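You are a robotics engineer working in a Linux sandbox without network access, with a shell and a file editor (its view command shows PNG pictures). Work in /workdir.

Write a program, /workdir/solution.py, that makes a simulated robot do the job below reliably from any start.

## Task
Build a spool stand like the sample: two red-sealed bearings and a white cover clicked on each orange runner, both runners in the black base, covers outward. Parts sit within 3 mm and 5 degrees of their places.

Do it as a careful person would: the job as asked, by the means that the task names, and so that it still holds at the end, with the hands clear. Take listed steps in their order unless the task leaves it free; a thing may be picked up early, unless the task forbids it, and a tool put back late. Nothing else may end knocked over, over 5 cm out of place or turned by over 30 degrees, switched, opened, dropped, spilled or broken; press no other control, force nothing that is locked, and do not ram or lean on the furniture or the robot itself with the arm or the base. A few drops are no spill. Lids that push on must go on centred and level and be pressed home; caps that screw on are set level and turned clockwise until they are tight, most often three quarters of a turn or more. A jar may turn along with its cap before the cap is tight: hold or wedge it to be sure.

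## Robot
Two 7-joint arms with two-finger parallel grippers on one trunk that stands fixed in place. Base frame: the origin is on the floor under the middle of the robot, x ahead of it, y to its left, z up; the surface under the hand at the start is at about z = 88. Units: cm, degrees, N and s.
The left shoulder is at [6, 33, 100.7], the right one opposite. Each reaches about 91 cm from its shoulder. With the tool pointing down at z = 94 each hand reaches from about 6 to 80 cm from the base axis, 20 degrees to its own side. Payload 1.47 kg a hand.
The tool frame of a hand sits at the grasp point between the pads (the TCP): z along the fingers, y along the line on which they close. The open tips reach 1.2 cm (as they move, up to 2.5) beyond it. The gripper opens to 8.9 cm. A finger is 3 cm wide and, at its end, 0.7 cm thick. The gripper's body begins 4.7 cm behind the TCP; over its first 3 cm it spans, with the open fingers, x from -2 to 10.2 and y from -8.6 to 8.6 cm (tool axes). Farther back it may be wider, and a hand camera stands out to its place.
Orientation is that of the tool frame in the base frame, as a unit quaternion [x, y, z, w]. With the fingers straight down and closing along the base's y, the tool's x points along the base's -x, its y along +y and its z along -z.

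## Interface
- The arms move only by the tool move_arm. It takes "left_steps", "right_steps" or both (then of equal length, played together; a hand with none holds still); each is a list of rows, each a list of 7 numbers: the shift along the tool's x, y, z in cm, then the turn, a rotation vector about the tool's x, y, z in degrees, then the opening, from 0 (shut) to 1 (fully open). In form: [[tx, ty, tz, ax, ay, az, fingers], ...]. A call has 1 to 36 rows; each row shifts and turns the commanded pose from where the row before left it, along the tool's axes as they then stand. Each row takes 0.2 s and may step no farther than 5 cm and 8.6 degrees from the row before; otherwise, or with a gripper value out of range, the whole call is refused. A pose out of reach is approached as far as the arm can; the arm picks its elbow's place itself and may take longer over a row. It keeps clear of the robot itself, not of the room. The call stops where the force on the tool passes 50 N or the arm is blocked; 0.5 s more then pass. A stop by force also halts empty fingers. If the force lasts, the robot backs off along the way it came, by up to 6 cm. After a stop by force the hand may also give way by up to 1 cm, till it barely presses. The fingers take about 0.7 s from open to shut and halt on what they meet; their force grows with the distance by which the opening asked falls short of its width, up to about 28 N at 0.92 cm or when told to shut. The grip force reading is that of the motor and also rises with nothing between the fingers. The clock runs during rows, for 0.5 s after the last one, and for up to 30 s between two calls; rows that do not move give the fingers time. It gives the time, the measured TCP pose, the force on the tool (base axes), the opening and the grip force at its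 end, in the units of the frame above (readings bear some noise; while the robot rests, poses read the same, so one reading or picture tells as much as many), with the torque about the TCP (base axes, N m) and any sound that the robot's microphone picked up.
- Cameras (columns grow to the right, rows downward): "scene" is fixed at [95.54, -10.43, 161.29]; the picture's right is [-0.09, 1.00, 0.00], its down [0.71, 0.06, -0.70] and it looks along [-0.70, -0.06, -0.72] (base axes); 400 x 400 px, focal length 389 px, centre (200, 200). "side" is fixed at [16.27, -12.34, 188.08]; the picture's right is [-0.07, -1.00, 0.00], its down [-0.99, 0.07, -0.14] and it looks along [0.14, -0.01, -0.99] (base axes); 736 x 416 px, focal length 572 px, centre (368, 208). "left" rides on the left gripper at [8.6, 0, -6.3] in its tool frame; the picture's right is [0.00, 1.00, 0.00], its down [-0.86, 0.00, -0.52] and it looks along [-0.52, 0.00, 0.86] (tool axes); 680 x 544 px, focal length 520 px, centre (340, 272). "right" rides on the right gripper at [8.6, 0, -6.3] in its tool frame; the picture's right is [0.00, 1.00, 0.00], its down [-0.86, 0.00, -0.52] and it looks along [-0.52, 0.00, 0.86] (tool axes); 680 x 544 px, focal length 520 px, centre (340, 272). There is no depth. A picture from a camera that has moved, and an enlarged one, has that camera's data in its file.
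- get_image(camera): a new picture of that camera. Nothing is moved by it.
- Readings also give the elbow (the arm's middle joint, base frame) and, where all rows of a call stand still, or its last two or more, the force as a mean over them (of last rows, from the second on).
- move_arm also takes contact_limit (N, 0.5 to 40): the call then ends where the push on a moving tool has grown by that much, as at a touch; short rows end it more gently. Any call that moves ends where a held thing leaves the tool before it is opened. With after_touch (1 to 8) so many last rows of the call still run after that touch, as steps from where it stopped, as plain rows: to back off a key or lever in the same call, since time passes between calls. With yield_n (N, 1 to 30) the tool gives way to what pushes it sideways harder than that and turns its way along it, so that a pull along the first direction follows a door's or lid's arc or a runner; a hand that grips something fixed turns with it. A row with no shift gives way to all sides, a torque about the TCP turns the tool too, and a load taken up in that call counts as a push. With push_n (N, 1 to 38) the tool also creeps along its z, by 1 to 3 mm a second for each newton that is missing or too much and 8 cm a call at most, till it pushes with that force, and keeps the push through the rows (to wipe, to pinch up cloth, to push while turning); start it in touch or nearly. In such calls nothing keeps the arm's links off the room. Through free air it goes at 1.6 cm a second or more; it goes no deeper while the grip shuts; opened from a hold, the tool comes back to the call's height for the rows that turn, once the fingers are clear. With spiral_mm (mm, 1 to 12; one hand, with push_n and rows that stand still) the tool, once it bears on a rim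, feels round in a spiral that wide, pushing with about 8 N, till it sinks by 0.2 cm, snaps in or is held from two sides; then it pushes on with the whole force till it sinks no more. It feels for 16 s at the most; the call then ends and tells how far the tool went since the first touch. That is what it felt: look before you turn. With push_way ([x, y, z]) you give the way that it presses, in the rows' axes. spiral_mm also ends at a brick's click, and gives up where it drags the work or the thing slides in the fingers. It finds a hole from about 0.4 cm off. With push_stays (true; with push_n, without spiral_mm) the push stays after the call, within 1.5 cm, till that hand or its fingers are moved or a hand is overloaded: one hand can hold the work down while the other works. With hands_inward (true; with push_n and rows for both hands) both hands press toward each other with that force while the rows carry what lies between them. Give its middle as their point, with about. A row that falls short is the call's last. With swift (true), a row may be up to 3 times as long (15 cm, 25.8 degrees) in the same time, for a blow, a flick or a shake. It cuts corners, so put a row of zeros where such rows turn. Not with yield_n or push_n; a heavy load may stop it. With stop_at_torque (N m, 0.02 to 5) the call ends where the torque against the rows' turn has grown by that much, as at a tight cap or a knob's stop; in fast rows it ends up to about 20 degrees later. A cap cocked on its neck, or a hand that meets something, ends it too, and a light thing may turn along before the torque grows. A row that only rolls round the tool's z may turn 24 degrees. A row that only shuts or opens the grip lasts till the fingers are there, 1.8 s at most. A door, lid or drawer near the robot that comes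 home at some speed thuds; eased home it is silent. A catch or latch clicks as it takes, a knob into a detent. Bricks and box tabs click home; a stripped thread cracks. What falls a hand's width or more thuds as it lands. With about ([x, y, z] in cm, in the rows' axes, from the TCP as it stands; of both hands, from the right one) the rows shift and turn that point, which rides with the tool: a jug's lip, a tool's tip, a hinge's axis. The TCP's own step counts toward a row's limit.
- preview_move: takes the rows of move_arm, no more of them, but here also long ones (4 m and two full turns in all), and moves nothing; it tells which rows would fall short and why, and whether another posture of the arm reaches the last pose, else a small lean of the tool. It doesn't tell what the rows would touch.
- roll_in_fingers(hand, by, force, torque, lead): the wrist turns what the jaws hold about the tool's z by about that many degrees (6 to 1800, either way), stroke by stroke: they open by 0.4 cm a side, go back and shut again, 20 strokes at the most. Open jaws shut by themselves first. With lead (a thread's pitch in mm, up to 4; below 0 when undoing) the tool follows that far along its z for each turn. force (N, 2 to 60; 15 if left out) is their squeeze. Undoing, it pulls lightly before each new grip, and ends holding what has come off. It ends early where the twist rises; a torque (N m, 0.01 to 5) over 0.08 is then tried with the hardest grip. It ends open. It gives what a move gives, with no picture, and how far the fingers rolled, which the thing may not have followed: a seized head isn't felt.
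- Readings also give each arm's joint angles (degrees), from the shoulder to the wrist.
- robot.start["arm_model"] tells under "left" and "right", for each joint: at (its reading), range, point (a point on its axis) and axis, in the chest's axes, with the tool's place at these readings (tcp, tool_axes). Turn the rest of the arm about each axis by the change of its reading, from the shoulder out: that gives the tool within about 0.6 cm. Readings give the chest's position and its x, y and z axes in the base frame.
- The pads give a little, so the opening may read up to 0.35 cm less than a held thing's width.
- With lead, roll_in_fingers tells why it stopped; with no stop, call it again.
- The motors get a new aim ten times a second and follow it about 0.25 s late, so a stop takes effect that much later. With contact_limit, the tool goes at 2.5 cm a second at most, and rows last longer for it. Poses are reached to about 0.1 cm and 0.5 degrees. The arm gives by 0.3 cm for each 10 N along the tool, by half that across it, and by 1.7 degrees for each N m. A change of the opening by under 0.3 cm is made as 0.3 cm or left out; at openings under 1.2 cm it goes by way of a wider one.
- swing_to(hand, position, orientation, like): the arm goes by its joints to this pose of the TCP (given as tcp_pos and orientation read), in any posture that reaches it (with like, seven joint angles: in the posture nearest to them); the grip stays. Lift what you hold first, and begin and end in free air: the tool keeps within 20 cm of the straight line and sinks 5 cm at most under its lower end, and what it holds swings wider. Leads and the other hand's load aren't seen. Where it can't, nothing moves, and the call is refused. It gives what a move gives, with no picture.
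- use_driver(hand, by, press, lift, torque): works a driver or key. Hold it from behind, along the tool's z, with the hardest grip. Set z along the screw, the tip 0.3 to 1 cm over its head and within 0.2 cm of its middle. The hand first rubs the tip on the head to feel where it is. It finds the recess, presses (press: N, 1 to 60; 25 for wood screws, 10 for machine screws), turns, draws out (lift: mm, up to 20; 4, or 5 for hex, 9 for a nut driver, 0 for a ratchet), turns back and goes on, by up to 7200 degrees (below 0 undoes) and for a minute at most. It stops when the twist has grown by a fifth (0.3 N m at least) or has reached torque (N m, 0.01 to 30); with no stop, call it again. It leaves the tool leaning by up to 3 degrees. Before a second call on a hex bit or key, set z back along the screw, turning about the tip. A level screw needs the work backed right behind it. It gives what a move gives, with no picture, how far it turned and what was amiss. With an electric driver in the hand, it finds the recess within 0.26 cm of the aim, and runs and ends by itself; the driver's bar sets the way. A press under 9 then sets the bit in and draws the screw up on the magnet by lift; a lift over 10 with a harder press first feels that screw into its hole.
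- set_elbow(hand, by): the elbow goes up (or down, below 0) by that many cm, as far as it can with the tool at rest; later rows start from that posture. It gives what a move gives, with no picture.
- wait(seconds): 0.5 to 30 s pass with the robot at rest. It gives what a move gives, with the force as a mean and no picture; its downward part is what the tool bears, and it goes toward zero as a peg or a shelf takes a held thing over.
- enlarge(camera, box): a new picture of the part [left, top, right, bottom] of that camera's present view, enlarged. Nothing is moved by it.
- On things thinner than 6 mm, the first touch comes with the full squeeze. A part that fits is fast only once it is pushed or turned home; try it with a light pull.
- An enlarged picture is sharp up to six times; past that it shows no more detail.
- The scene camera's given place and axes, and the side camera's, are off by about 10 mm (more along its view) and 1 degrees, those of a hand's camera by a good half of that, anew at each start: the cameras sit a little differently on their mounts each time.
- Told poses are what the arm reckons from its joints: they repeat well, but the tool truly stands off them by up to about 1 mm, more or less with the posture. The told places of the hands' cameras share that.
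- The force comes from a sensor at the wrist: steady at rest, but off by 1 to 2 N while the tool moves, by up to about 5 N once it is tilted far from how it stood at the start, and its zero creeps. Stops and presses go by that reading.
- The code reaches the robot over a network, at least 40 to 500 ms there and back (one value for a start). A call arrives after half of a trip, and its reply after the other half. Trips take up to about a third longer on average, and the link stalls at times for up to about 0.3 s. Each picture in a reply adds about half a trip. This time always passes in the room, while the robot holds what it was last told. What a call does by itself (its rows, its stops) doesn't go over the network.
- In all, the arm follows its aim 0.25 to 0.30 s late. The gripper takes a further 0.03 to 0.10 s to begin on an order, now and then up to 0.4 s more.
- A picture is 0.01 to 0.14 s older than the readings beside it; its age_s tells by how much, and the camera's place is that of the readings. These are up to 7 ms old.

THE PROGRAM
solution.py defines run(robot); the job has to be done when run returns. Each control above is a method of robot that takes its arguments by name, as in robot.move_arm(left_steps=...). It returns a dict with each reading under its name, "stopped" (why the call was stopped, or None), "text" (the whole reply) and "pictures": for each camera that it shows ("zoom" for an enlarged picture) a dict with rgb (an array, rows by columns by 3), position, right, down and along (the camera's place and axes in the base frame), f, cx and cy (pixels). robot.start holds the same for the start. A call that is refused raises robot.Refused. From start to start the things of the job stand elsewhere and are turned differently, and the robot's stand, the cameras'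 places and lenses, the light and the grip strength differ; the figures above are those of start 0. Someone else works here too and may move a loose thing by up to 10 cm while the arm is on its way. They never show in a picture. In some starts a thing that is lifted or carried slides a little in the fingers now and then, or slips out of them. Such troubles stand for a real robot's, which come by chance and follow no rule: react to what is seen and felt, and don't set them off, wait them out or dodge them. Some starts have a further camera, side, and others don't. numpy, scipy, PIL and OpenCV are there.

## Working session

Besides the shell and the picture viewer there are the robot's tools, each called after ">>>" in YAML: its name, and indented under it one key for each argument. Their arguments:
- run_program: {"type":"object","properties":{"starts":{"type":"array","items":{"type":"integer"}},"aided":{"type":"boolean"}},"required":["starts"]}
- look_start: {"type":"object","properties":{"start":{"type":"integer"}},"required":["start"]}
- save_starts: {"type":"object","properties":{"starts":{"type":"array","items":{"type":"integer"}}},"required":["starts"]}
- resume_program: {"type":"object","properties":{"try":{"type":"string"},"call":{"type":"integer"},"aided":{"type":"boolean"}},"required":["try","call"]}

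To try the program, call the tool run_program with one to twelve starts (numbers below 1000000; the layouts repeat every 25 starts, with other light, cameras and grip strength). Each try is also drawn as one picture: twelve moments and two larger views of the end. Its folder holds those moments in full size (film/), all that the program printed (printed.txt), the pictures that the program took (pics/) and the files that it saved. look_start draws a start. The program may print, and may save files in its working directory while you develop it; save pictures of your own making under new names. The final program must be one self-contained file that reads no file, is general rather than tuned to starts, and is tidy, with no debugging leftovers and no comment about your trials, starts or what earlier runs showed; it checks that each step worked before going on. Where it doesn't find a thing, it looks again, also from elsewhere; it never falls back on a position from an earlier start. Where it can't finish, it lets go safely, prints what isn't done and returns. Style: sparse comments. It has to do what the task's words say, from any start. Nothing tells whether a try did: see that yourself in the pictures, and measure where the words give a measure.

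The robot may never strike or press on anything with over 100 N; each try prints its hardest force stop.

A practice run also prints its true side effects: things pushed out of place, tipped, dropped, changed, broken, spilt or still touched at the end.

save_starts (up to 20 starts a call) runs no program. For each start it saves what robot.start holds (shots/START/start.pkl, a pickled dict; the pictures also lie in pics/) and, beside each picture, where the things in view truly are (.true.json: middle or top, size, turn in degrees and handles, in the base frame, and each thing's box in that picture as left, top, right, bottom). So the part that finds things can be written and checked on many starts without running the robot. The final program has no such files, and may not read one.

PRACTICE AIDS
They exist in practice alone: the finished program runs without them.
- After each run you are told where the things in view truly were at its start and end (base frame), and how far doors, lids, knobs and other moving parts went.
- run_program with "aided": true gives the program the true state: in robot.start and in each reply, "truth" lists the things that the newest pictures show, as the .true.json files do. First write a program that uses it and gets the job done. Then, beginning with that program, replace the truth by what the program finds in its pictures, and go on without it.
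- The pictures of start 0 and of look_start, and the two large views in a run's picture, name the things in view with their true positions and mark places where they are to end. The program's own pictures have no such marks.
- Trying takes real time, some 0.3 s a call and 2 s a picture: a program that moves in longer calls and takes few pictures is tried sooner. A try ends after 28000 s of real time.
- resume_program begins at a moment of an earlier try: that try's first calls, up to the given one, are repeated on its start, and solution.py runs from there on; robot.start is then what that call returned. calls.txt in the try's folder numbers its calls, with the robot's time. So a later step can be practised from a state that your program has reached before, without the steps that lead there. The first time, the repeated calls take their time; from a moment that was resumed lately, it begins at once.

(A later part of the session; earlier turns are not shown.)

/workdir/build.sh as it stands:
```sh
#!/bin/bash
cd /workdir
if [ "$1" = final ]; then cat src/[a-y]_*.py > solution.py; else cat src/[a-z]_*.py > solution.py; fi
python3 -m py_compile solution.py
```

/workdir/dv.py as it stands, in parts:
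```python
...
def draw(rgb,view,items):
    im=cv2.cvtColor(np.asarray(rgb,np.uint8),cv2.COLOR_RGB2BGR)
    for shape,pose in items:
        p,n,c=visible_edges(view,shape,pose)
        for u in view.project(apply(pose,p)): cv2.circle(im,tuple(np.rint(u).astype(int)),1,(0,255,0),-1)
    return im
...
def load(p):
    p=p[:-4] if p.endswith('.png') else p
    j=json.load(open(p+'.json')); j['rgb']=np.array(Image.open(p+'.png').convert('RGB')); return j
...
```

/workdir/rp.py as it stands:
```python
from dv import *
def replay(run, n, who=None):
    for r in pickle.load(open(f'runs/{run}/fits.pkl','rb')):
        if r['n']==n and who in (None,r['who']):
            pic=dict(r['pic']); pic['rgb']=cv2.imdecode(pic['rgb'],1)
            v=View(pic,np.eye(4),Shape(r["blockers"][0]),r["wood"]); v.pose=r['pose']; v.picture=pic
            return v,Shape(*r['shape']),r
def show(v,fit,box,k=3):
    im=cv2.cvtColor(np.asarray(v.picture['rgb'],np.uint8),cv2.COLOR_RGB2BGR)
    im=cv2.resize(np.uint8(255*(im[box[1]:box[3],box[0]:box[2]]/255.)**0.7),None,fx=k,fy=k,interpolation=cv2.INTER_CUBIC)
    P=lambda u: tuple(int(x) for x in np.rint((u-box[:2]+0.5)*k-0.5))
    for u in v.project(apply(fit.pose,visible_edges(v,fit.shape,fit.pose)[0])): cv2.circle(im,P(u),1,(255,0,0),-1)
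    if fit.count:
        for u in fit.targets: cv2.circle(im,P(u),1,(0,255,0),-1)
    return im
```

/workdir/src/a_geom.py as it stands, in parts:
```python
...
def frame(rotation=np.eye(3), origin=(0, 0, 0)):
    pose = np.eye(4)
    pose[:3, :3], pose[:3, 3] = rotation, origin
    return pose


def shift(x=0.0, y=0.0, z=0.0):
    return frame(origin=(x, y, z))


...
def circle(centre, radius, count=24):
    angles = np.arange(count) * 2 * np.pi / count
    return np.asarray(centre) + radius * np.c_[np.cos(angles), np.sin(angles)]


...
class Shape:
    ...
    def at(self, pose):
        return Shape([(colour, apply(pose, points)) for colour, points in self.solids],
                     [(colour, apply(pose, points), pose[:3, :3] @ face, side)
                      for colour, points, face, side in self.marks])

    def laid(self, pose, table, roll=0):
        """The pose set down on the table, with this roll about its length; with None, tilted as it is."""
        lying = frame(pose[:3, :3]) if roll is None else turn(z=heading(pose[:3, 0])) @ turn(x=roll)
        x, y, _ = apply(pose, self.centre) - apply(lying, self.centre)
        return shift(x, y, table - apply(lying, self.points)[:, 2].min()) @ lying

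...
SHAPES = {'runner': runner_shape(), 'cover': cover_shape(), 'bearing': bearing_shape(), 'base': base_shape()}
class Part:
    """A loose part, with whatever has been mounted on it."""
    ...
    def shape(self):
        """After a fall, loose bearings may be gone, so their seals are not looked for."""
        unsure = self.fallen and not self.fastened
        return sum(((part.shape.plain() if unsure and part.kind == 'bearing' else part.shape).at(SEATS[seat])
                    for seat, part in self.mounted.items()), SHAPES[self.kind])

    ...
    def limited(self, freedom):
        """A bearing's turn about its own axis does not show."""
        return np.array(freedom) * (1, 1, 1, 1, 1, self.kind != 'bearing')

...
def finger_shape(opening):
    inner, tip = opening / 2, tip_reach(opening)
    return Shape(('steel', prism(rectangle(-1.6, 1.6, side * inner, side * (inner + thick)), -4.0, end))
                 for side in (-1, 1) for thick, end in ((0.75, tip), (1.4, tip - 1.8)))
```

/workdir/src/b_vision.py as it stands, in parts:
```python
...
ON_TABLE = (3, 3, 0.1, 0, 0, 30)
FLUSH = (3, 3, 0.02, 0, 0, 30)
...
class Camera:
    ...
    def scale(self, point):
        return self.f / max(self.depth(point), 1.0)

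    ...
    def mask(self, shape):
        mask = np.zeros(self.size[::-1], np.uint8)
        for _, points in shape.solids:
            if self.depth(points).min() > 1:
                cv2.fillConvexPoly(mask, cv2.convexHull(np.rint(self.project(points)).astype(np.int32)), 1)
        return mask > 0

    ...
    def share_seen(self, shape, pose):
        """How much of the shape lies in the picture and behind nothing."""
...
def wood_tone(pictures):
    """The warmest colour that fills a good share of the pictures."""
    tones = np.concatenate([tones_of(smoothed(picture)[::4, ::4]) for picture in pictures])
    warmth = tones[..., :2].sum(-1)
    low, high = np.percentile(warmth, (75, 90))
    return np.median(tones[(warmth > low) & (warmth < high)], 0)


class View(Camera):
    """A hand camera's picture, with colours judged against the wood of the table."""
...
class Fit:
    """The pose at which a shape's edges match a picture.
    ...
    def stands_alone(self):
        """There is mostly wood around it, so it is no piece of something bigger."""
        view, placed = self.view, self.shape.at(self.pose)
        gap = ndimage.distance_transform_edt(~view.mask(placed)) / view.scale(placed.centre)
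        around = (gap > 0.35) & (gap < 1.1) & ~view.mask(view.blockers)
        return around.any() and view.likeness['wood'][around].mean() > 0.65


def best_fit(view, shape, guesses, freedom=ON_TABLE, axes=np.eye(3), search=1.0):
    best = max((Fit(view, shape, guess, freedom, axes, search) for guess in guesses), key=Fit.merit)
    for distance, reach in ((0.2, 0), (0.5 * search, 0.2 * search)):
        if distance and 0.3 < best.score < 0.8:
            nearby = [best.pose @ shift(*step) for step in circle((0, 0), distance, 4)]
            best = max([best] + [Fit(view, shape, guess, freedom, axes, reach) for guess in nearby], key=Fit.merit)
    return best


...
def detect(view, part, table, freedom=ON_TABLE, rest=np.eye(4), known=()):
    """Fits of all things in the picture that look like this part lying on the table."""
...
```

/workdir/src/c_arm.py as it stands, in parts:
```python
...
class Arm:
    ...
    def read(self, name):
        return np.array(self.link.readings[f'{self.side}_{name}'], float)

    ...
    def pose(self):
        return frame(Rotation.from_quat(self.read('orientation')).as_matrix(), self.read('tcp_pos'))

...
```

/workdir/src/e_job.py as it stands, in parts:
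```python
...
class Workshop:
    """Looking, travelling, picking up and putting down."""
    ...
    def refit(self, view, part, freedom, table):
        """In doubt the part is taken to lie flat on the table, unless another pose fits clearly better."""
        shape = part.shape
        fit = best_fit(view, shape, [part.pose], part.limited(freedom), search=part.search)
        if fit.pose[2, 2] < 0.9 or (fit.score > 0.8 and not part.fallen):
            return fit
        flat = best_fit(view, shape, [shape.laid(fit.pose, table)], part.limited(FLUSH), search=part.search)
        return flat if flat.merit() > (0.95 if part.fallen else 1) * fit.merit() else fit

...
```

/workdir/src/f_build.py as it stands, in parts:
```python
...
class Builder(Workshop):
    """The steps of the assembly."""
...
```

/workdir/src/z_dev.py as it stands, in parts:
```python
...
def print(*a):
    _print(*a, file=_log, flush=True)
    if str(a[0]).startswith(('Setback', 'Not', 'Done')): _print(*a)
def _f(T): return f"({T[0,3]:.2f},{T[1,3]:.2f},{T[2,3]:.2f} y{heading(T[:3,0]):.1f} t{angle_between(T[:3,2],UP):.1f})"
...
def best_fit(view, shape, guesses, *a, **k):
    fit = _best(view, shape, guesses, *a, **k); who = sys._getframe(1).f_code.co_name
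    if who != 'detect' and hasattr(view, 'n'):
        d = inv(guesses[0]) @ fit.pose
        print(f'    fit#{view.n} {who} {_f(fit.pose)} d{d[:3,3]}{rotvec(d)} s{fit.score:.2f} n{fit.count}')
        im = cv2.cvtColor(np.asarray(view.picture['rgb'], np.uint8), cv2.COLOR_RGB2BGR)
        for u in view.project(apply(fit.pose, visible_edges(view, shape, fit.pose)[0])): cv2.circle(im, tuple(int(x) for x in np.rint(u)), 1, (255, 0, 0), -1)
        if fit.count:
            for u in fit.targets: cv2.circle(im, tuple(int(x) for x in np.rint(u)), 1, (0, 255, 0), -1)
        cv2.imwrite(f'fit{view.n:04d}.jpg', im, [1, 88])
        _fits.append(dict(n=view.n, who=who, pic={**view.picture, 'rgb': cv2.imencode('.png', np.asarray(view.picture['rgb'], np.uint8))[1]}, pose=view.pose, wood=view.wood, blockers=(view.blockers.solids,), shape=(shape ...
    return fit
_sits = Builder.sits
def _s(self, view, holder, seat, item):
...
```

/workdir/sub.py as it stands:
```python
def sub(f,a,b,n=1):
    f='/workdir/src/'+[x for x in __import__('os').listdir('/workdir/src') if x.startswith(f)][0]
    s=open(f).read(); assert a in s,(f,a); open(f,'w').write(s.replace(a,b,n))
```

```bash
cd /workdir && cat t4.py; cp src/b_vision.py /tmp/b_new.py; cp src_bak020/b_vision.py src/b_vision.py; timeout 500 python t4.py 2>&1 | tail -12; cp /tmp/b_new.py src/b_vision.py; echo NEW; timeout 500 python t4.py 2>&1 | tail -14
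```

```text
from dv import *
import json
data=[]
for s in range(25):
    d=pickle.load(open(f'shots/{s}/start.pkl','rb'))
    for h in('left','right'): data.append((f'{s}{h}',d['pictures'][h],frame(Rotation.from_quat(d[h+'_orientation']).as_matrix(),d[h+'_tcp_pos']),json.load(open(f'shots/{s}/pics/000_{h}.true.json'))['things']))
for f in glob.glob('runs/006*/shots.pkl'):
    for i,s in enumerate(pickle.load(open(f,'rb'))): data.append((f'{f[9:16]} {i}',s['pic'],s['T'][s['h']],s['truth']))
sc={};t0=time.time()
for n,p,T,th in data:
    v=View(p,np.eye(4),finger_shape(8.88).at(T),wood_tone([p]));fm=v.mask(v.blockers)
    tr=[tpose(t) for t in th if t['name'] in KIND]
    for k in SHAPES:
        fs=[f for f in detect(v,Part(k),88,(3,3,1,1,1,30)) if k=="bearing" or f.stands_alone()];used=set()
        for kk,P in tr:
            if kk!=k:continue
            px=v.project(apply(P,SHAPES[k].points));vis=v.inside(px,20).all() and not v.sample(np.uint8(fm),px).any()
            m=[i for i,F in enumerate(fs) if norm((F.pose-P)[:2,3])<2.5 and (k in('bearing','base') or abs(wrap(heading(F.pose[:3,0])-heading(P[:3,0])))<8)]
            used|=set(m)
            if m: sc.setdefault(k,[]).append(fs[m[0]].score)
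            elif vis: print('miss',n,k,px.mean(0))
        for i,F in enumerate(fs):
            if i not in used: print('false',n,k,F.pose[:3,3],round(F.score,2),F.count)
for k,v in sc.items():print(k,len(v),np.percentile(v,[0,5,25,50]))
print((time.time()-t0)/len(data))
miss 7right runner [499.189 431.94 ]
miss start0/ 10 cover [287.24  242.149]
runner 116 [0.605 0.848 0.922 0.943]
cover 117 [0.673 0.811 0.914 0.969]
bearing 251 [0.613 1.    1.    1.   ]
base 48 [0.801 0.836 0.908 0.973]
0.6246622000167619
NEW
false 0right base [ 40.843 -47.451  88.065] 0.71 274
miss 7right runner [499.189 431.94 ]
miss start0/ 10 cover [287.24  242.149]
runner 117 [0.618 0.848 0.922 0.942]
cover 117 [0.676 0.811 0.914 0.969]
bearing 251 [0.613 1.    1.    1.   ]
base 48 [0.801 0.836 0.908 0.973]
0.8309399885917778
```

```bash
cd /workdir && cat > t18.py <<'EOF'
from dv import *
d=pickle.load(open('shots/0/start.pkl','rb'));h='right'
p=d['pictures'][h];T=frame(Rotation.from_quat(d[h+'_orientation']).as_matrix(),d[h+'_tcp_pos'])
v=View(p,np.eye(4),finger_shape(8.88).at(T),wood_tone([p]))
fs=detect(v,Part('base'),88,(3,3,1,1,1,30))
for f in fs:
    m=v.mask(f.shape.at(f.pose)); print(f.pose[:3,3],f.score,v.share_seen(f.shape,f.pose),{c:round(float(v.likeness[c][m].mean()),2) for c in ('black','orange','bright')})
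cv2.imwrite('v/m.png',draw(p['rgb'],v,[(f.shape,f.pose) for f in fs]))
EOF
python t18.py
```

```text
[ 40.843 -47.451  88.065] 0.7116883116883117 1.0 {'black': 0.55, 'orange': 0.41, 'bright': 0.27}
[ 40.32  -16.315  87.998] 0.8247422680412371 0.6785714285714286 {'black': 0.98, 'orange': 0.0, 'bright': 0.0}
```

View /workdir/v/m.png

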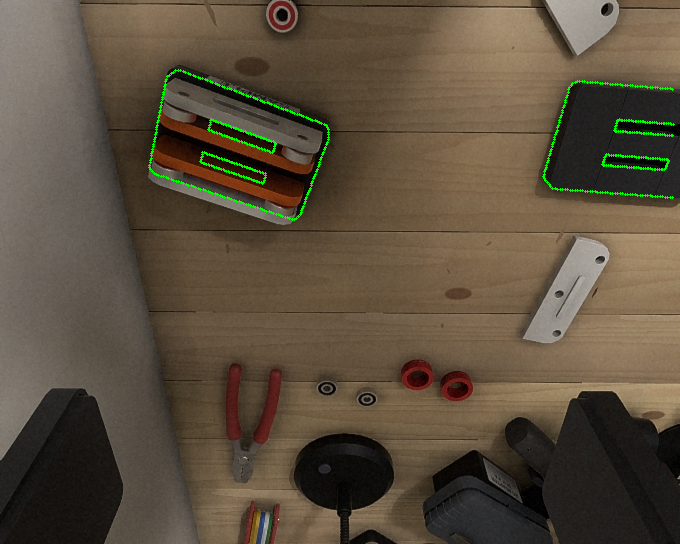

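```bash
cd /workdir && cat > /tmp/ed.py <<'EOF'
from sub import sub
sub('b', """    for distance, reach in ((0.2, 0), (0.5 * search, 0.2 * search)):
        if distance and 0.3 < best.score < 0.8:
            nearby = [best.pose @ shift(*step) for step in circle((0, 0), distance, 4)]
            best = max([best] + [Fit(view, shape, guess, freedom, axes, reach) for guess in nearby], key=Fit.merit)
    return best
""", """    return restarted(best, 0.2, freedom, axes, 0)


def restarted(fit, distance, freedom, axes, search):
    \"\"\"A middling fit may have caught on a shadow or a seam of the table; tries again from round about.\"\"\"
    nearby = [fit.pose @ shift(*step) for step in circle((0, 0), distance, 4)] if 0.3 < fit.score < 0.8 else []
    return max([fit] + [Fit(fit.view, fit.shape, guess, freedom, axes, search) for guess in nearby], key=Fit.merit)
""")
sub('b', """        \"\"\"There is mostly wood around it, so it is no piece of something bigger.\"\"\"
        view, placed = self.view, self.shape.at(self.pose)
        gap = ndimage.distance_transform_edt(~view.mask(placed)) / view.scale(placed.centre)
        around = (gap > 0.35) & (gap < 1.1) & ~view.mask(view.blockers)
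        return around.any() and view.likeness['wood'][around].mean() > 0.65
""", """        \"\"\"There is mostly wood around it and no runner on it, so it is no piece of something bigger.\"\"\"
        view, placed = self.view, self.shape.at(self.pose)
        gap = ndimage.distance_transform_edt(~view.mask(placed)) / view.scale(placed.centre)
        around = (gap > 0.35) & (gap < 1.1) & ~view.mask(view.blockers)
        bare = self.shape is SHAPES['runner'] or view.likeness['orange'][gap == 0].mean() < 0.15
        return bare and around.any() and view.likeness['wood'][around].mean() > 0.65
""")
sub('e', """        shape = part.shape
        fit = best_fit(view, shape, [part.pose], part.limited(freedom), search=part.search)
        if fit.pose[2, 2] < 0.9 or (fit.score > 0.8 and not part.fallen):
            return fit
        flat = best_fit(view, shape, [shape.laid(fit.pose, table)], part.limited(FLUSH), search=part.search)
""", """        def fitted(guess, limits):
            first = best_fit(view, part.shape, [guess], limits, search=part.search)
            return restarted(first, part.search / 2, limits, np.eye(3), part.search / 5)

        fit = fitted(part.pose, part.limited(freedom))
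        if fit.pose[2, 2] < 0.9 or (fit.score > 0.8 and not part.fallen):
            return fit
        flat = fitted(part.shape.laid(fit.pose, table), part.limited(FLUSH))
""")
EOF
python /tmp/ed.py && python - <<'EOF'
import re
s=open('/workdir/src/z_dev.py').read()
s=s.replace("who = sys._getframe(1).f_code.co_name","who = sys._getframe(1).f_code.co_name.replace('fitted', 'refit')")
s=s.replace("_sits = Builder.sits","""_restarted = restarted
def restarted(fit, distance, *a):
    out = _restarted(fit, distance, *a)
    if distance != 0.2 and out.score > fit.score + 0.05: print(f'    restart s{fit.score:.2f} -> s{out.score:.2f} {_f(out.pose)}')
    return out
_sits = Builder.sits""")
open('/workdir/src/z_dev.py','w').write(s)
EOF
./build.sh && timeout 500 python t4.py 2>&1 | tail -9; cat > t17.py <<'EOF'
from rp import *
for n in (356,448,458,468,480):
    v,shape,r=replay('020_start1016',n,'refit')
    p=Part('base',r['guesses'][0])
    if len(shape.solids)>1:
        ru=Part('runner'); ru.mounted={'axle 1':Part('bearing'),'axle 2':Part('bearing'),'cover':Part('cover')}; p.mounted={'slot 2':ru}
    t=time.time(); f=Workshop.refit(None,v,p,ON_TABLE,87.98); print(n,round(f.score,2),f.pose[:3,3],round(time.time()-t,1))
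EOF
python t17.py
```

```text
miss 7right runner [499.189 431.94 ]
miss start0/ 10 cover [287.24  242.149]
runner 116 [0.605 0.848 0.922 0.943]
cover 117 [0.673 0.811 0.914 0.969]
bearing 251 [0.613 1.    1.    1.   ]
base 48 [0.801 0.836 0.908 0.973]
0.564664210846175
356 0.91 [55.259 -6.061 87.95 ] 1.5
448 0.87 [55.485 -6.085 87.977] 2.7
458 0.87 [55.489 -6.099 87.97 ] 2.6
468 0.89 [55.499 -6.093 87.971] 2.9
480 0.88 [55.487 -6.093 87.984] 5.9
```

>>> run_program:
  starts: [1017,1025,1026,1027,1028,1029,1030,1031,1032,1033,1034,1035]
  aided: true

```text
start 1017: the program ran to its end; ended at 720 s after 377 calls; force stops 0; side effects: none; picture: runs/021_start1017/film.png
truly, at the start (base frame, cm): stand base middle [45.7, -5.3, 88.7], turned -87.0 degrees; runner middle [34.2, 10.8, 89.1], turned -149.0 degrees; red-sealed bearing middle [57.3, -1.4, 88.3], turned 60.0 degrees; red-sealed bearing middle [50.7, 4.2, 88.3], turned 42.0 degrees; runner middle [48.6, 15.2, 89.1], turned -86.0 degrees; red-sealed bearing middle [32.0, -21.3, 88.3], turned 166.0 degrees; red-sealed bearing middle [33.8, -12.5, 88.3], turned -54.0 degrees; runner cover middle [40.4, -22.4, 88.5], turned 180.0 degrees; runner cover middle [56.8, -21.5, 88.5], turned 164.0 degrees; spares case latch middle [60.6, 22.0, 96.5], slid to 0.0 (shut 0.0, open 2.6); spares case lid middle [66.6, 17.7, 97.7], turned to -0.0 degrees (shut 0.0, open 96.0); spares case middle [66.4, 17.9, 92.4], turned -125.0 degrees; sample stand middle [47.6, -37.4, 90.8], turned -99.0 degrees
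truly, at the end (base frame, cm): stand base middle [45.7, -5.0, 88.7], turned -87.0 degrees; runner middle [43.7, -5.1, 90.8], turned -87.0 degrees; red-sealed bearing middle [43.8, -9.3, 92.4], turned 93.0 degrees; red-sealed bearing middle [47.7, -0.7, 92.4], turned 93.0 degrees; runner middle [47.8, -4.9, 90.8], turned 93.0 degrees; red-sealed bearing middle [48.1, -9.1, 92.4], turned 93.0 degrees; red-sealed bearing middle [43.4, -0.9, 92.4], turned -87.0 degrees; runner cover middle [48.8, -4.9, 91.3], turned 93.0 degrees; runner cover middle [42.6, -5.2, 91.3], turned -87.0 degrees; sample stand middle [47.6, -37.4, 90.8], turned -99.0 degrees; spares case latch middle [60.6, 22.0, 96.5], slid to 0.0 (shut 0.0, open 2.6); spares case lid middle [66.6, 17.7, 97.7], turned to -0.0 degrees (shut 0.0, open 96.0)
truly, parts that move: spares case latch slides from 0 (shut) to 26 (open) mm: 0 at the start, 0 to 0 on the way, 0 at the end; spares case lid turns from 0 (shut) to 96 (open) degrees: -0 at the start, -0 to -0 on the way, -0 at the end; printer door turns from 0 (shut) to 100 (open) degrees: 57.1 at the start, 57.1 to 57.1 on the way, 57.1 at the end; right belt tension knob turns from 0 (shut) to 180 (open) degrees: 180 at the start, 180 to 180 on the way, 180 at the end; bit case lid turns from 0 (shut) to 110 (open) degrees: -0 at the start, -0 to -0 on the way, -0 at the end; black screwdriver trigger slides from 0 (shut) to 5 (open) mm: -0 at the start, -0 to -0 on the way, -0 at the end
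Setback: a bearing has moved.
Setback: a bearing slipped out of the right hand.
Setback: a runner slipped out of the right hand.
Setback: a cover slipped out of the right hand.
Setback: a runner slipped out of the left hand.
Setback: the left hand fell short.
JUDGE [[0.06, 0.06], [0.07, 0.06], [0.06, 0.09, 0.06, 0.08]]
calls 371 cpu 118 overhang 1.4

start 1025: the program ran to its end; ended at 759 s after 439 calls; force stops 0; side effects: none; picture: runs/021_start1025/film.png
truly, at the start (base frame, cm): stand base middle [40.3, -16.2, 88.7], turned 86.0 degrees; runner middle [29.6, -0.4, 89.1], turned -116.0 degrees; red-sealed bearing middle [31.6, -43.3, 88.3], turned 8.0 degrees; red-sealed bearing middle [27.3, 17.1, 88.3], turned 62.0 degrees; runner middle [44.8, 10.0, 89.1], turned -91.0 degrees; red-sealed bearing middle [37.9, -1.5, 88.3], turned -121.0 degrees; red-sealed bearing middle [29.1, -14.8, 88.3], turned 55.0 degrees; runner cover middle [28.6, -24.6, 88.5], turned 41.0 degrees; runner cover middle [54.6, -18.4, 88.5], turned -14.0 degrees; spares case latch middle [55.6, 17.0, 96.5], slid to 0.0 (shut 0.0, open 2.6); spares case lid middle [61.6, 12.7, 97.7], turned to -0.0 degrees (shut 0.0, open 96.0); sample stand middle [40.6, -47.0, 90.8], turned -110.0 degrees; spares case middle [61.4, 12.9, 92.4], turned -125.0 degrees
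truly, at the end (base frame, cm): stand base middle [41.0, -16.7, 88.7], turned 85.0 degrees; runner middle [32.5, -14.2, 89.1], turned -93.0 degrees; red-sealed bearing middle [38.4, 7.5, 89.2], turned -109.0 degrees; red-sealed bearing middle [43.2, 14.5, 89.2], turned 125.0 degrees; runner middle [39.4, 11.9, 89.1], turned -124.0 degrees; red-sealed bearing middle [34.5, -10.1, 89.2], turned -104.0 degrees; red-sealed bearing middle [34.0, -18.5, 89.2], turned 121.0 degrees; runner cover middle [39.9, 11.6, 90.2], turned -124.0 degrees; runner cover middle [33.1, -14.3, 90.2], turned -93.0 degrees; blue plug middle [29.7, 44.9, 88.5], turned -90.0 degrees; sample stand middle [40.6, -47.0, 90.8], turned -110.0 degrees; spares case latch middle [55.6, 17.0, 96.5], slid to 0.0 (shut 0.0, open 2.6); spares case lid middle [61.6, 12.7, 97.7], turned to -0.0 degrees (shut 0.0, open 96.0); printed pulley middle [64.5, -31.2, 88.5], turned -90.0 degrees; spares case middle [61.4, 12.9, 92.4], turned -125.0 degrees; ball bearing middle [66.3, -40.4, 88.3], turned -90.0 degrees
truly, parts that move: spares case latch slides from 0 (shut) to 26 (open) mm: 0 at the start, 0 to 0 on the way, 0 at the end; spares case lid turns from 0 (shut) to 96 (open) degrees: -0 at the start, -0 to -0 on the way, -0 at the end; printer door turns from 0 (shut) to 100 (open) degrees: 57.1 at the start, 57.1 to 57.1 on the way, 57.1 at the end
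Setback: a bearing slipped out of the right hand.
Setback: a runner slipped out of the right hand.
Setback: the runner cannot be made out in the fingers.
Setback: the right hand met something on its way.
Setback: the left hand met something on its way.
Setback: the left hand met something on its way.
Setback: the left hand met something on its way.
Setback: the left hand met something on its way.
Setback: the left hand met something on its way.
Setback: the left hand met something on its way.
Not finished, as the work no longer gets on: 2 runner(s) not mounted.
JUDGE [[7.06, 28.47], [28.12, 5.38], [20.1, 27.3, 6.15, 5.97]]
calls 438 cpu 112 overhang 0.5

start 1026: the program ran to its end; ended at 722 s after 345 calls; force stops 0; side effects: none; picture: runs/021_start1026/film.png
truly, at the start (base frame, cm): stand base middle [67.1, -10.5, 88.7], turned -150.0 degrees; runner middle [53.5, 0.9, 89.1], turned 64.0 degrees; red-sealed bearing middle [54.5, -9.3, 88.3], turned -112.0 degrees; red-sealed bearing middle [82.0, -1.3, 88.3], turned -41.0 degrees; runner middle [63.0, 7.6, 89.1], turned -88.0 degrees; red-sealed bearing middle [49.1, -15.2, 88.3], turned 158.0 degrees; red-sealed bearing middle [69.3, 8.0, 88.3], turned 156.0 degrees; runner cover middle [54.1, -27.1, 88.5], turned -105.0 degrees; runner cover middle [67.8, -28.0, 88.5], turned 33.0 degrees
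truly, at the end (base frame, cm): stand base middle [67.2, -10.5, 88.7], turned -151.0 degrees; runner middle [68.2, -12.3, 90.8], turned 29.0 degrees; red-sealed bearing middle [64.7, -14.5, 92.4], turned -151.0 degrees; red-sealed bearing middle [62.5, -10.7, 92.4], turned -151.0 degrees; runner middle [66.2, -8.7, 90.8], turned -151.0 degrees; red-sealed bearing middle [72.0, -10.3, 92.4], turned 29.0 degrees; red-sealed bearing middle [69.9, -6.6, 92.4], turned 30.0 degrees; runner cover middle [68.8, -13.2, 91.3], turned 29.0 degrees; runner cover middle [65.7, -7.8, 91.3], turned -151.0 degrees; sample stand middle [60.9, -42.9, 90.8], turned -119.0 degrees
truly, parts that move: spares case latch slides from 0 (shut) to 26 (open) mm: 0 at the start, 0 to 0 on the way, 0 at the end; spares case lid turns from 0 (shut) to 96 (open) degrees: -0 at the start, -0 to -0 on the way, -0 at the end
Setback: a bearing slipped out of the right hand.
Setback: the left hand missed a bearing.
Setback: a cover slipped out of the right hand.
Setback: a runner slipped out of the left hand.
Setback: a runner slipped out of the left hand.
JUDGE [[0.03, 0.03], [0.11, 0.04], [0.17, 0.07, 0.09, 0.08]]
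calls 344 cpu 68 overhang -0.6

start 1027: the program ran to its end; ended at 517 s after 269 calls; force stops 0; side effects: none; picture: runs/021_start1027/film.png
truly, at the start (base frame, cm): stand base middle [53.0, -19.0, 88.7], turned -1.0 degrees; runner middle [33.6, 19.6, 89.1], turned -127.0 degrees; red-sealed bearing middle [33.7, -18.5, 88.3], turned 28.0 degrees; red-sealed bearing middle [49.3, 2.9, 88.3], turned 44.0 degrees; runner middle [45.4, 13.3, 89.1], turned -108.0 degrees; red-sealed bearing middle [39.6, -18.3, 88.3], turned 5.0 degrees; red-sealed bearing middle [39.1, 2.9, 88.3], turned 96.0 degrees; runner cover middle [42.4, -3.8, 88.5], turned -7.0 degrees; runner cover middle [57.8, -6.5, 88.5], turned -3.0 degrees; spares case latch middle [60.6, 22.0, 96.5], slid to 0.0 (shut 0.0, open 2.6); sample stand middle [39.6, -39.3, 90.8], turned -146.0 degrees; spares case lid middle [66.6, 17.7, 97.7], turned to -0.0 degrees (shut 0.0, open 96.0); spares case middle [66.4, 17.9, 92.4], turned -125.0 degrees; printer door middle [79.3, 2.9, 105.3], turned to 57.1 degrees (shut 0.0, open 100.0); printed pulley middle [69.5, -26.2, 88.5], turned -90.0 degrees; printed pulley middle [71.0, -22.0, 88.5], turned -90.0 degrees
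truly, at the end (base frame, cm): stand base middle [53.0, -19.0, 88.7], turned -1.0 degrees; runner middle [34.0, 19.3, 89.1], turned -128.0 degrees; red-sealed bearing middle [33.7, -18.5, 88.3], turned 28.0 degrees; red-sealed bearing middle [32.8, 15.0, 89.2], turned -14.0 degrees; runner middle [45.4, 13.3, 89.1], turned -108.0 degrees; red-sealed bearing middle [39.6, -18.3, 88.3], turned 5.0 degrees; red-sealed bearing middle [37.9, 21.6, 89.2], turned 151.0 degrees; runner cover middle [36.9, 11.9, 88.5], turned 56.0 degrees; runner cover middle [37.0, 6.1, 89.2], turned 142.0 degrees; sample stand middle [39.6, -39.3, 90.8], turned -146.0 degrees; spares case lid middle [66.6, 17.7, 97.7], turned to -0.0 degrees (shut 0.0, open 96.0)
truly, parts that move: spares case latch slides from 0 (shut) to 26 (open) mm: 0 at the start, 0 to 0 on the way, 0 at the end; spares case lid turns from 0 (shut) to 96 (open) degrees: -0 at the start, -0 to -0 on the way, -0 at the end; printer door turns from 0 (shut) to 100 (open) degrees: 57.1 at the start, 57.1 to 57.1 on the way, 57.1 at the end; lower lamp neck turns from -60 (shut) to 60 (open) degrees: 0 at the start, 0 to 0 on the way, 0 at the end; black screwdriver trigger slides from 0 (shut) to 5 (open) mm: -0 at the start, -0 to -0 on the way, -0 at the end
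Setback: a bearing slipped out of the left hand.
Setback: the left hand missed a cover.
Setback: a cover slipped out of the left hand.
Setback: a cover has moved.
Setback: a runner cannot be found.
Setback: the cover cannot be made out in the fingers.
Setback: a cover has moved.
Setback: a cover cannot be found.
Not finished, as the work no longer gets on: 2 bearing(s) not mounted, 2 cover(s) not mounted, 2 runner(s) not mounted.
JUDGE [[40.98, 31.24], [32.28, 27.32], [15.78, 35.74, 10.23, 40.03]]
calls 268 cpu 58 overhang 0.1

start 1028: the program ran to its end; ended at 764 s after 406 calls; force stops 0; side effects: none; picture: runs/021_start1028/film.png
truly, at the start (base frame, cm): stand base middle [70.1, -9.0, 88.7], turned -17.0 degrees; runner middle [55.2, -0.7, 89.1], turned 179.0 degrees; red-sealed bearing middle [49.2, -12.0, 88.3], turned 30.0 degrees; red-sealed bearing middle [76.6, -20.0, 88.3], turned 12.0 degrees; runner middle [65.6, 10.1, 89.1], turned -109.0 degrees; red-sealed bearing middle [53.2, 13.3, 88.3], turned -118.0 degrees; red-sealed bearing middle [56.0, -27.4, 88.3], turned 63.0 degrees; runner cover middle [72.4, -25.5, 88.5], turned -2.0 degrees; runner cover middle [62.7, -22.7, 88.5], turned -90.0 degrees
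truly, at the end (base frame, cm): stand base middle [63.1, -12.1, 88.7], turned -17.0 degrees; runner middle [63.7, -10.1, 90.8], turned 163.0 degrees; red-sealed bearing middle [67.8, -11.3, 92.4], turned -17.0 degrees; red-sealed bearing middle [66.5, -15.4, 92.4], turned 163.0 degrees; runner middle [62.5, -14.0, 90.8], turned -17.0 degrees; red-sealed bearing middle [59.8, -8.8, 92.4], turned 163.0 degrees; red-sealed bearing middle [58.5, -12.9, 92.4], turned 163.0 degrees; runner cover middle [62.2, -15.0, 91.3], turned -17.0 degrees; runner cover middle [64.1, -9.1, 91.3], turned 163.0 degrees
truly, parts that move: spares case latch slides from 0 (shut) to 26 (open) mm: 0 at the start, 0 to 0 on the way, 0 at the end; spares case lid turns from 0 (shut) to 96 (open) degrees: -0 at the start, -0 to -0 on the way, -0 at the end; printer door turns from 0 (shut) to 100 (open) degrees: 57.1 at the start, 57.1 to 57.1 on the way, 57.1 at the end; lamp key slides from 0 (shut) to 2 (open) mm: -0 at the start, -0 to -0 on the way, -0 at the end; black screwdriver trigger slides from 0 (shut) to 5 (open) mm: -0 at the start, -0 to -0 on the way, -0 at the end
Setback: a bearing slipped out of the right hand.
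Setback: a cover slipped out of the right hand.
Setback: a runner slipped out of the left hand.
Setback: a bearing slipped out of the right hand.
Setback: a base slipped out of the right hand.
Setback: a runner slipped out of the left hand.
JUDGE [[0.05, 0.07], [0.08, 0.11], [0.07, 0.05, 0.11, 0.08]]
calls 405 cpu 100 overhang -0.0

start 1029: the program ran to its end; ended at 694 s after 389 calls; force stops 0; side effects: none; picture: runs/021_start1029/film.png
truly, at the start (base frame, cm): stand base middle [60.4, -9.8, 88.7], turned -90.0 degrees; runner middle [36.1, 5.4, 89.1], turned -111.0 degrees; red-sealed bearing middle [49.0, -24.6, 88.3], turned 96.0 degrees; red-sealed bearing middle [47.3, -29.0, 88.3], turned 169.0 degrees; runner middle [47.9, 10.6, 89.1], turned -86.0 degrees; red-sealed bearing middle [47.8, -8.9, 88.3], turned 117.0 degrees; red-sealed bearing middle [53.0, 0.1, 88.3], turned -50.0 degrees; runner cover middle [34.5, -21.7, 88.5], turned -84.0 degrees; runner cover middle [36.8, -8.2, 88.5], turned -99.0 degrees; spares case latch middle [60.6, 22.0, 96.5], slid to 0.0 (shut 0.0, open 2.6); sample stand middle [43.4, -41.3, 90.8], turned -103.0 degrees; spares case lid middle [66.6, 17.7, 97.7], turned to -0.0 degrees (shut 0.0, open 96.0); spares case middle [66.4, 17.9, 92.4], turned -125.0 degrees; printer door middle [79.3, 2.9, 105.3], turned to 57.1 degrees (shut 0.0, open 100.0)
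truly, at the end (base frame, cm): stand base middle [60.8, -9.6, 88.7], turned -89.0 degrees; runner middle [62.9, -9.6, 90.8], turned 91.0 degrees; red-sealed bearing middle [58.6, -5.5, 92.4], turned 91.0 degrees; red-sealed bearing middle [58.6, -13.9, 92.4], turned -89.0 degrees; runner middle [58.7, -9.7, 90.8], turned -89.0 degrees; red-sealed bearing middle [63.1, -13.8, 92.4], turned -89.0 degrees; red-sealed bearing middle [63.0, -5.4, 92.4], turned -89.0 degrees; runner cover middle [57.6, -9.7, 91.3], turned -89.0 degrees; runner cover middle [63.9, -9.6, 91.3], turned 91.0 degrees; sample stand middle [43.4, -41.3, 90.8], turned -103.0 degrees; blue plug middle [34.7, 49.9, 88.5], turned -90.0 degrees; spares case latch middle [60.6, 22.0, 96.5], slid to 0.0 (shut 0.0, open 2.6); spares case lid middle [66.6, 17.7, 97.7], turned to -0.0 degrees (shut 0.0, open 96.0)
truly, parts that move: spares case latch slides from 0 (shut) to 26 (open) mm: 0 at the start, 0 to 0 on the way, 0 at the end; spares case lid turns from 0 (shut) to 96 (open) degrees: -0 at the start, -0 to -0 on the way, -0 at the end; printer door turns from 0 (shut) to 100 (open) degrees: 57.1 at the start, 57.1 to 57.1 on the way, 57.1 at the end; black screwdriver trigger slides from 0 (shut) to 5 (open) mm: -0 at the start, -0 to -0 on the way, -0 at the end
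Setback: a bearing slipped out of the right hand.
Setback: a cover slipped out of the left hand.
Setback: a runner slipped out of the right hand.
Setback: a runner slipped out of the right hand.
Setback: a bearing slipped out of the right hand.
Setback: a bearing slipped out of the right hand.
Setback: a runner slipped out of the right hand.
JUDGE [[0.07, 0.09], [0.12, 0.07], [0.09, 0.14, 0.09, 0.14]]
calls 388 cpu 114 overhang 0.2

start 1030: the program ran to its end; ended at 435 s after 269 calls; force stops 0; side effects: none; picture: runs/021_start1030/film.png
truly, at the start (base frame, cm): stand base middle [80.0, -11.1, 88.7], turned 56.0 degrees; runner middle [56.0, -0.3, 89.1], turned -96.0 degrees; red-sealed bearing middle [54.6, 8.9, 88.3], turned -9.0 degrees; red-sealed bearing middle [70.2, -15.7, 88.3], turned 168.0 degrees; runner middle [62.8, 13.8, 89.1], turned -107.0 degrees; red-sealed bearing middle [65.3, -1.3, 88.3], turned -129.0 degrees; red-sealed bearing middle [56.6, -12.9, 88.3], turned 72.0 degrees; runner cover middle [53.2, -32.3, 88.5], turned -68.0 degrees; runner cover middle [72.4, -24.3, 88.5], turned 157.0 degrees
truly, at the end (base frame, cm): stand base middle [80.0, -11.1, 88.7], turned 56.0 degrees; runner middle [56.5, -0.1, 89.1], turned -94.0 degrees; red-sealed bearing middle [58.4, 4.0, 89.9], turned 30.0 degrees; red-sealed bearing middle [70.2, -15.7, 88.3], turned 168.0 degrees; runner middle [62.8, 13.8, 89.1], turned -107.0 degrees; red-sealed bearing middle [58.4, 4.0, 89.2], turned -101.0 degrees; red-sealed bearing middle [56.6, -12.9, 88.3], turned 72.0 degrees; runner cover middle [53.2, -32.3, 88.5], turned -68.0 degrees; runner cover middle [72.4, -24.3, 88.5], turned 157.0 degrees; blue plug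 middle [54.6, 49.9, 88.5], turned -90.0 degrees; sample stand middle [67.0, -41.6, 90.8], turned -123.0 degrees
truly, parts that move: spares case latch slides from 0 (shut) to 26 (open) mm: 0 at the start, 0 to 0 on the way, 0 at the end; spares case lid turns from 0 (shut) to 96 (open) degrees: -0 at the start, -0 to -0 on the way, -0 at the end; printer door turns from 0 (shut) to 100 (open) degrees: 57.1 at the start, 57.1 to 57.1 on the way, 57.1 at the end
Setback: a bearing slipped out of the right hand.
Setback: a bearing does not sit where it should.
Setback: a bearing cannot be found.
Setback: a bearing does not sit where it should.
Setback: a bearing does not sit where it should.
Setback: a bearing does not sit where it should.
Setback: a bearing does not sit where it should.
Setback: a bearing does not sit where it should.
Not finished, as the work no longer gets on: 4 bearing(s) not mounted, 2 cover(s) not mounted, 2 runner(s) not mounted.
JUDGE [[23.98, 28.41], [33.48, 15.59], [24.63, 7.39, 24.71, 19.71]]
calls 268 cpu 69 overhang -1.5

start 1031: the program ran to its end; ended at 538 s after 284 calls; force stops 1, the hardest at 50 N; side effects: none; picture: runs/021_start1031/film.png
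truly, at the start (base frame, cm): stand base middle [48.8, -8.1, 88.7], turned 157.0 degrees; runner middle [33.9, 13.6, 89.1], turned 83.0 degrees; red-sealed bearing middle [48.8, 23.1, 88.3], turned -154.0 degrees; red-sealed bearing middle [33.0, -18.1, 88.3], turned 36.0 degrees; runner middle [45.0, 10.5, 89.1], turned -106.0 degrees; red-sealed bearing middle [38.7, -29.1, 88.3], turned -3.0 degrees; red-sealed bearing middle [33.8, 1.8, 88.3], turned 3.0 degrees; runner cover middle [33.5, -8.9, 88.5], turned 43.0 degrees; runner cover middle [48.2, -23.4, 88.5], turned 27.0 degrees; spares case latch middle [60.6, 22.0, 96.5], slid to 0.0 (shut 0.0, open 2.6); spares case lid middle [66.6, 17.7, 97.7], turned to -0.0 degrees (shut 0.0, open 96.0); spares case middle [66.4, 17.9, 92.4], turned -125.0 degrees; sample stand middle [45.0, -39.6, 90.8], turned -110.0 degrees; blue plug middle [34.7, 49.9, 88.5], turned -90.0 degrees
truly, at the end (base frame, cm): stand base middle [49.0, -8.0, 88.7], turned 157.0 degrees; runner middle [49.8, -6.1, 90.8], turned 157.0 degrees; red-sealed bearing middle [46.0, -4.3, 92.4], turned 157.0 degrees; red-sealed bearing middle [44.2, -8.3, 92.4], turned -23.0 degrees; runner middle [48.2, -9.8, 90.8], turned -23.0 degrees; red-sealed bearing middle [52.0, -11.6, 92.4], turned -23.0 degrees; red-sealed bearing middle [53.7, -7.6, 92.4], turned 157.0 degrees; runner cover middle [50.2, -5.1, 91.3], turned 157.0 degrees; runner cover middle [47.7, -10.8, 91.3], turned -23.0 degrees; sample stand middle [45.0, -39.6, 90.8], turned -110.0 degrees; blue plug middle [34.7, 49.9, 88.5], turned -90.0 degrees; spares case latch middle [60.6, 22.0, 96.5], slid to 0.0 (shut 0.0, open 2.6); spares case lid middle [66.6, 17.7, 97.7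], turned to -0.0 degrees (shut 0.0, open 96.0)
truly, parts that move: spares case latch slides from 0 (shut) to 26 (open) mm: 0 at the start, 0 to 0 on the way, 0 at the end; spares case lid turns from 0 (shut) to 96 (open) degrees: -0 at the start, -0 to -0 on the way, -0 at the end; printer door turns from 0 (shut) to 100 (open) degrees: 57.1 at the start, 57.1 to 57.1 on the way, 57.1 at the end
Setback: a bearing slipped out of the left hand.
JUDGE [[0.03, 0.09], [0.06, 0.11], [0.1, 0.1, 0.07, 0.09]]
calls 283 cpu 63 overhang 0.4

start 1032: the program ran to its end; ended at 779 s after 401 calls; force stops 0; side effects: none; picture: runs/021_start1032/film.png
truly, at the start (base frame, cm): stand base middle [77.2, -11.7, 88.7], turned -98.0 degrees; runner middle [53.8, -8.7, 89.1], turned -108.0 degrees; red-sealed bearing middle [63.8, -20.6, 88.3], turned -38.0 degrees; red-sealed bearing middle [67.3, -15.8, 88.3], turned -44.0 degrees; runner middle [64.0, -6.3, 89.1], turned -103.0 degrees; red-sealed bearing middle [56.3, 15.6, 88.3], turned 51.0 degrees; red-sealed bearing middle [65.6, 12.7, 88.3], turned -105.0 degrees; runner cover middle [54.8, -22.3, 88.5], turned 177.0 degrees; runner cover middle [64.2, -33.0, 88.5], turned -176.0 degrees
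truly, at the end (base frame, cm): stand base middle [65.3, -17.9, 88.7], turned -97.0 degrees; runner middle [67.4, -18.1, 90.8], turned 83.0 degrees; red-sealed bearing middle [68.0, -14.0, 92.4], turned -97.0 degrees; red-sealed bearing middle [67.0, -22.3, 92.4], turned 83.0 degrees; runner middle [63.3, -17.7, 90.8], turned -97.0 degrees; red-sealed bearing middle [63.7, -13.5, 92.4], turned 83.0 degrees; red-sealed bearing middle [62.7, -21.8, 92.4], turned 83.0 degrees; runner cover middle [68.4, -18.3, 91.3], turned 83.0 degrees; runner cover middle [62.3, -17.5, 91.3], turned -97.0 degrees; blue plug middle [54.7, 44.9, 88.5], turned -90.0 degrees
truly, parts that move: printer door turns from 0 (shut) to 100 (open) degrees: 57.1 at the start, 57.1 to 57.1 on the way, 57.1 at the end; spares case latch slides from 0 (shut) to 26 (open) mm: 0 at the start, 0 to 0 on the way, 0 at the end; spares case lid turns from 0 (shut) to 96 (open) degrees: -0 at the start, -0 to -0 on the way, -0 at the end; black screwdriver trigger slides from 0 (shut) to 5 (open) mm: -0 at the start, -0 to -0 on the way, -0 at the end
Setback: a cover slipped out of the right hand.
Setback: a runner slipped out of the right hand.
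Setback: a base slipped out of the right hand.
JUDGE [[0.09, 0.07], [0.05, 0.09], [0.08, 0.1, 0.07, 0.07]]
calls 400 cpu 97 overhang -0.6

start 1033: the program ran to its end; ended at 798 s after 423 calls; force stops 0; side effects: none; picture: runs/021_start1033/film.png
truly, at the start (base frame, cm): stand base middle [68.3, -8.3, 88.7], turned -6.0 degrees; runner middle [55.9, 10.2, 89.1], turned -100.0 degrees; red-sealed bearing middle [55.6, -4.1, 88.3], turned 67.0 degrees; red-sealed bearing middle [65.5, -22.5, 88.3], turned -140.0 degrees; runner middle [69.4, 10.7, 89.1], turned -100.0 degrees; red-sealed bearing middle [68.5, -34.3, 88.3], turned -32.0 degrees; red-sealed bearing middle [55.0, -9.6, 88.3], turned 102.0 degrees; runner cover middle [56.6, -21.3, 88.5], turned -87.0 degrees; runner cover middle [76.1, -22.8, 88.5], turned -100.0 degrees; sample stand middle [58.5, -39.9, 90.8], turned -116.0 degrees
truly, at the end (base frame, cm): stand base middle [62.9, -11.8, 88.7], turned -4.0 degrees; runner middle [62.7, -13.8, 90.8], turned -4.0 degrees; red-sealed bearing middle [58.5, -13.6, 92.4], turned 176.0 degrees; red-sealed bearing middle [67.2, -10.0, 92.4], turned 175.0 degrees; runner middle [63.0, -9.7, 90.8], turned 175.0 degrees; red-sealed bearing middle [58.9, -9.3, 92.4], turned -5.0 degrees; red-sealed bearing middle [66.9, -14.2, 92.4], turned 176.0 degrees; runner cover middle [62.6, -14.9, 91.3], turned -4.0 degrees; runner cover middle [63.1, -8.7, 91.3], turned 175.0 degrees; sample stand middle [58.5, -39.9, 90.8], turned -116.0 degrees
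truly, parts that move: spares case latch slides from 0 (shut) to 26 (open) mm: 0 at the start, 0 to 0 on the way, 0 at the end; spares case lid turns from 0 (shut) to 96 (open) degrees: -0 at the start, -0 to -0 on the way, -0 at the end; printer door turns from 0 (shut) to 100 (open) degrees: 57.1 at the start, 57.1 to 57.1 on the way, 57.1 at the end; lamp key slides from 0 (shut) to 2 (open) mm: -0 at the start, -0 to -0 on the way, -0 at the end
Setback: a bearing slipped out of the left hand.
Setback: a bearing slipped out of the left hand.
Setback: the right hand met something on its way.
Setback: a cover slipped out of the right hand.
Setback: a cover has moved.
Setback: a cover has moved.
Setback: a runner slipped out of the left hand.
Setback: a base slipped out of the right hand.
Setback: a base slipped out of the right hand.
JUDGE [[0.08, 0.08], [0.09, 0.04], [0.08, 0.09, 0.1, 0.08]]
calls 422 cpu 90 overhang 0.0

start 1034: the program ran to its end; ended at 368 s after 206 calls; force stops 0; side effects: ss bearing on the floor; picture: runs/021_start1034/film.png
truly, at the start (base frame, cm): stand base middle [51.2, -6.5, 88.7], turned 57.0 degrees; runner middle [35.4, 15.9, 89.1], turned 73.0 degrees; red-sealed bearing middle [37.4, -10.1, 88.3], turned 62.0 degrees; red-sealed bearing middle [38.7, -3.6, 88.3], turned -101.0 degrees; runner middle [47.6, 13.6, 89.1], turned -75.0 degrees; red-sealed bearing middle [38.0, 1.2, 88.3], turned 158.0 degrees; red-sealed bearing middle [57.0, -19.0, 88.3], turned 125.0 degrees; runner cover middle [34.2, -24.8, 88.5], turned -73.0 degrees; runner cover middle [45.4, -25.1, 88.5], turned 116.0 degrees; sample stand middle [47.0, -41.9, 90.8], turned -125.0 degrees; spares case latch middle [60.6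, 22.0, 96.5], slid to 0.0 (shut 0.0, open 2.6); spares case lid middle [66.6, 17.7, 97.7], turned to -0.0 degrees (shut 0.0, open 96.0); spares case middle [66.4, 17.9, 92.4], turned -125.0 degrees; printer door middle [79.3, 2.9, 105.3], turned to 57.1 degrees (shut 0.0, open 100.0)
truly, at the end (base frame, cm): stand base middle [51.2, -6.5, 88.7], turned 57.0 degrees; runner middle [37.4, 13.7, 89.1], turned 75.0 degrees; red-sealed bearing middle [37.4, -10.1, 88.3], turned 62.0 degrees; red-sealed bearing middle [38.7, -3.6, 88.3], turned -101.0 degrees; runner middle [47.6, 13.6, 89.1], turned -75.0 degrees; red-sealed bearing middle [23.3, 13.2, 0.4], turned 162.0 degrees; red-sealed bearing middle [57.0, -19.0, 88.3], turned 125.0 degrees; runner cover middle [34.2, -24.8, 88.5], turned -73.0 degrees; runner cover middle [45.4, -25.1, 88.5], turned 116.0 degrees; sample stand middle [47.0, -41.9, 90.8], turned -125.0 degrees; spares case latch middle [60.6, 22.0, 96.5], slid to 0.0 (shut 0.0, open 2.6); spares case lid middle [66.6, 17.7, 97.7], turned to -0.0 degrees (shut 0.0, open 96.0)
truly, parts that move: spares case latch slides from 0 (shut) to 26 (open) mm: 0 at the start, 0 to 0 on the way, 0 at the end; spares case lid turns from 0 (shut) to 96 (open) degrees: -0 at the start, -0 to -0 on the way, -0 at the end; printer door turns from 0 (shut) to 100 (open) degrees: 57.1 at the start, 57.1 to 57.1 on the way, 57.1 at the end; upper lamp neck turns from -25 (shut) to 25 (open) degrees: 0 at the start, 0 to 0 on the way, 0 at the end
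Setback: a runner slipped out of the left hand.
Setback: a bearing slipped out of the left hand.
Setback: a bearing cannot be found.
Setback: a bearing cannot be found.
Setback: a bearing cannot be found.
Setback: a bearing cannot be found.
Setback: a bearing cannot be found.
Setback: a bearing cannot be found.
Setback: a bearing cannot be found.
Setback: a bearing cannot be found.
Not finished, as the work no longer gets on: 4 bearing(s) not mounted, 2 cover(s) not mounted, 2 runner(s) not mounted.
JUDGE [[22.65, 19.15], [24.8, 19.1], [10.62, 10.75, 89.13, 10.84]]
calls 205 cpu 38 overhang -0.4

start 1035: the program ran to its end; ended at 970 s after 505 calls; force stops 0; side effects: none; picture: runs/021_start1035/film.png
truly, at the start (base frame, cm): stand base middle [68.0, -7.0, 88.7], turned -90.0 degrees; runner middle [79.9, -4.3, 89.1], turned 87.0 degrees; red-sealed bearing middle [70.1, -20.4, 88.3], turned 159.0 degrees; red-sealed bearing middle [64.1, 17.9, 88.3], turned -20.0 degrees; runner middle [57.8, 1.8, 89.1], turned -90.0 degrees; red-sealed bearing middle [57.0, -8.4, 88.3], turned -169.0 degrees; red-sealed bearing middle [52.5, -15.1, 88.3], turned -139.0 degrees; runner cover middle [53.6, -26.5, 88.5], turned -84.0 degrees; runner cover middle [62.3, -22.4, 88.5], turned 66.0 degrees
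truly, at the end (base frame, cm): stand base middle [65.3, -17.9, 88.7], turned -89.0 degrees; runner middle [63.2, -18.0, 90.8], turned -89.0 degrees; red-sealed bearing middle [63.1, -13.8, 92.4], turned -89.0 degrees; red-sealed bearing middle [63.2, -22.2, 92.4], turned 91.0 degrees; runner middle [67.3, -17.9, 90.8], turned 90.0 degrees; red-sealed bearing middle [67.5, -22.1, 92.4], turned 90.0 degrees; red-sealed bearing middle [67.4, -13.7, 92.4], turned 90.0 degrees; runner cover middle [68.4, -17.9, 91.3], turned 90.0 degrees; runner cover middle [62.2, -18.0, 91.3], turned -89.0 degrees; blue plug middle [54.6, 49.9, 88.5], turned -90.0 degrees
truly, parts that move: spares case latch slides from 0 (shut) to 26 (open) mm: 0 at the start, 0 to 0 on the way, 0 at the end; spares case lid turns from 0 (shut) to 96 (open) degrees: -0 at the start, -0 to -0 on the way, -0 at the end; printer door turns from 0 (shut) to 100 (open) degrees: 57.1 at the start, 57.1 to 57.1 on the way, 57.1 at the end
Setback: a runner slipped out of the right hand.
Setback: a bearing slipped out of the left hand.
Setback: a cover slipped out of the right hand.
Setback: a cover has moved.
Setback: a base slipped out of the right hand.
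Setback: a runner slipped out of the left hand.
Setback: a runner cannot be found.
Setback: a runner cannot be found.
Setback: a runner cannot be found.
Setback: a runner cannot be found.
Setback: a runner has moved.
JUDGE [[0.09, 0.07], [0.07, 0.06], [0.09, 0.07, 0.06, 0.08]]
calls 504 cpu 225 overhang -0.4
```

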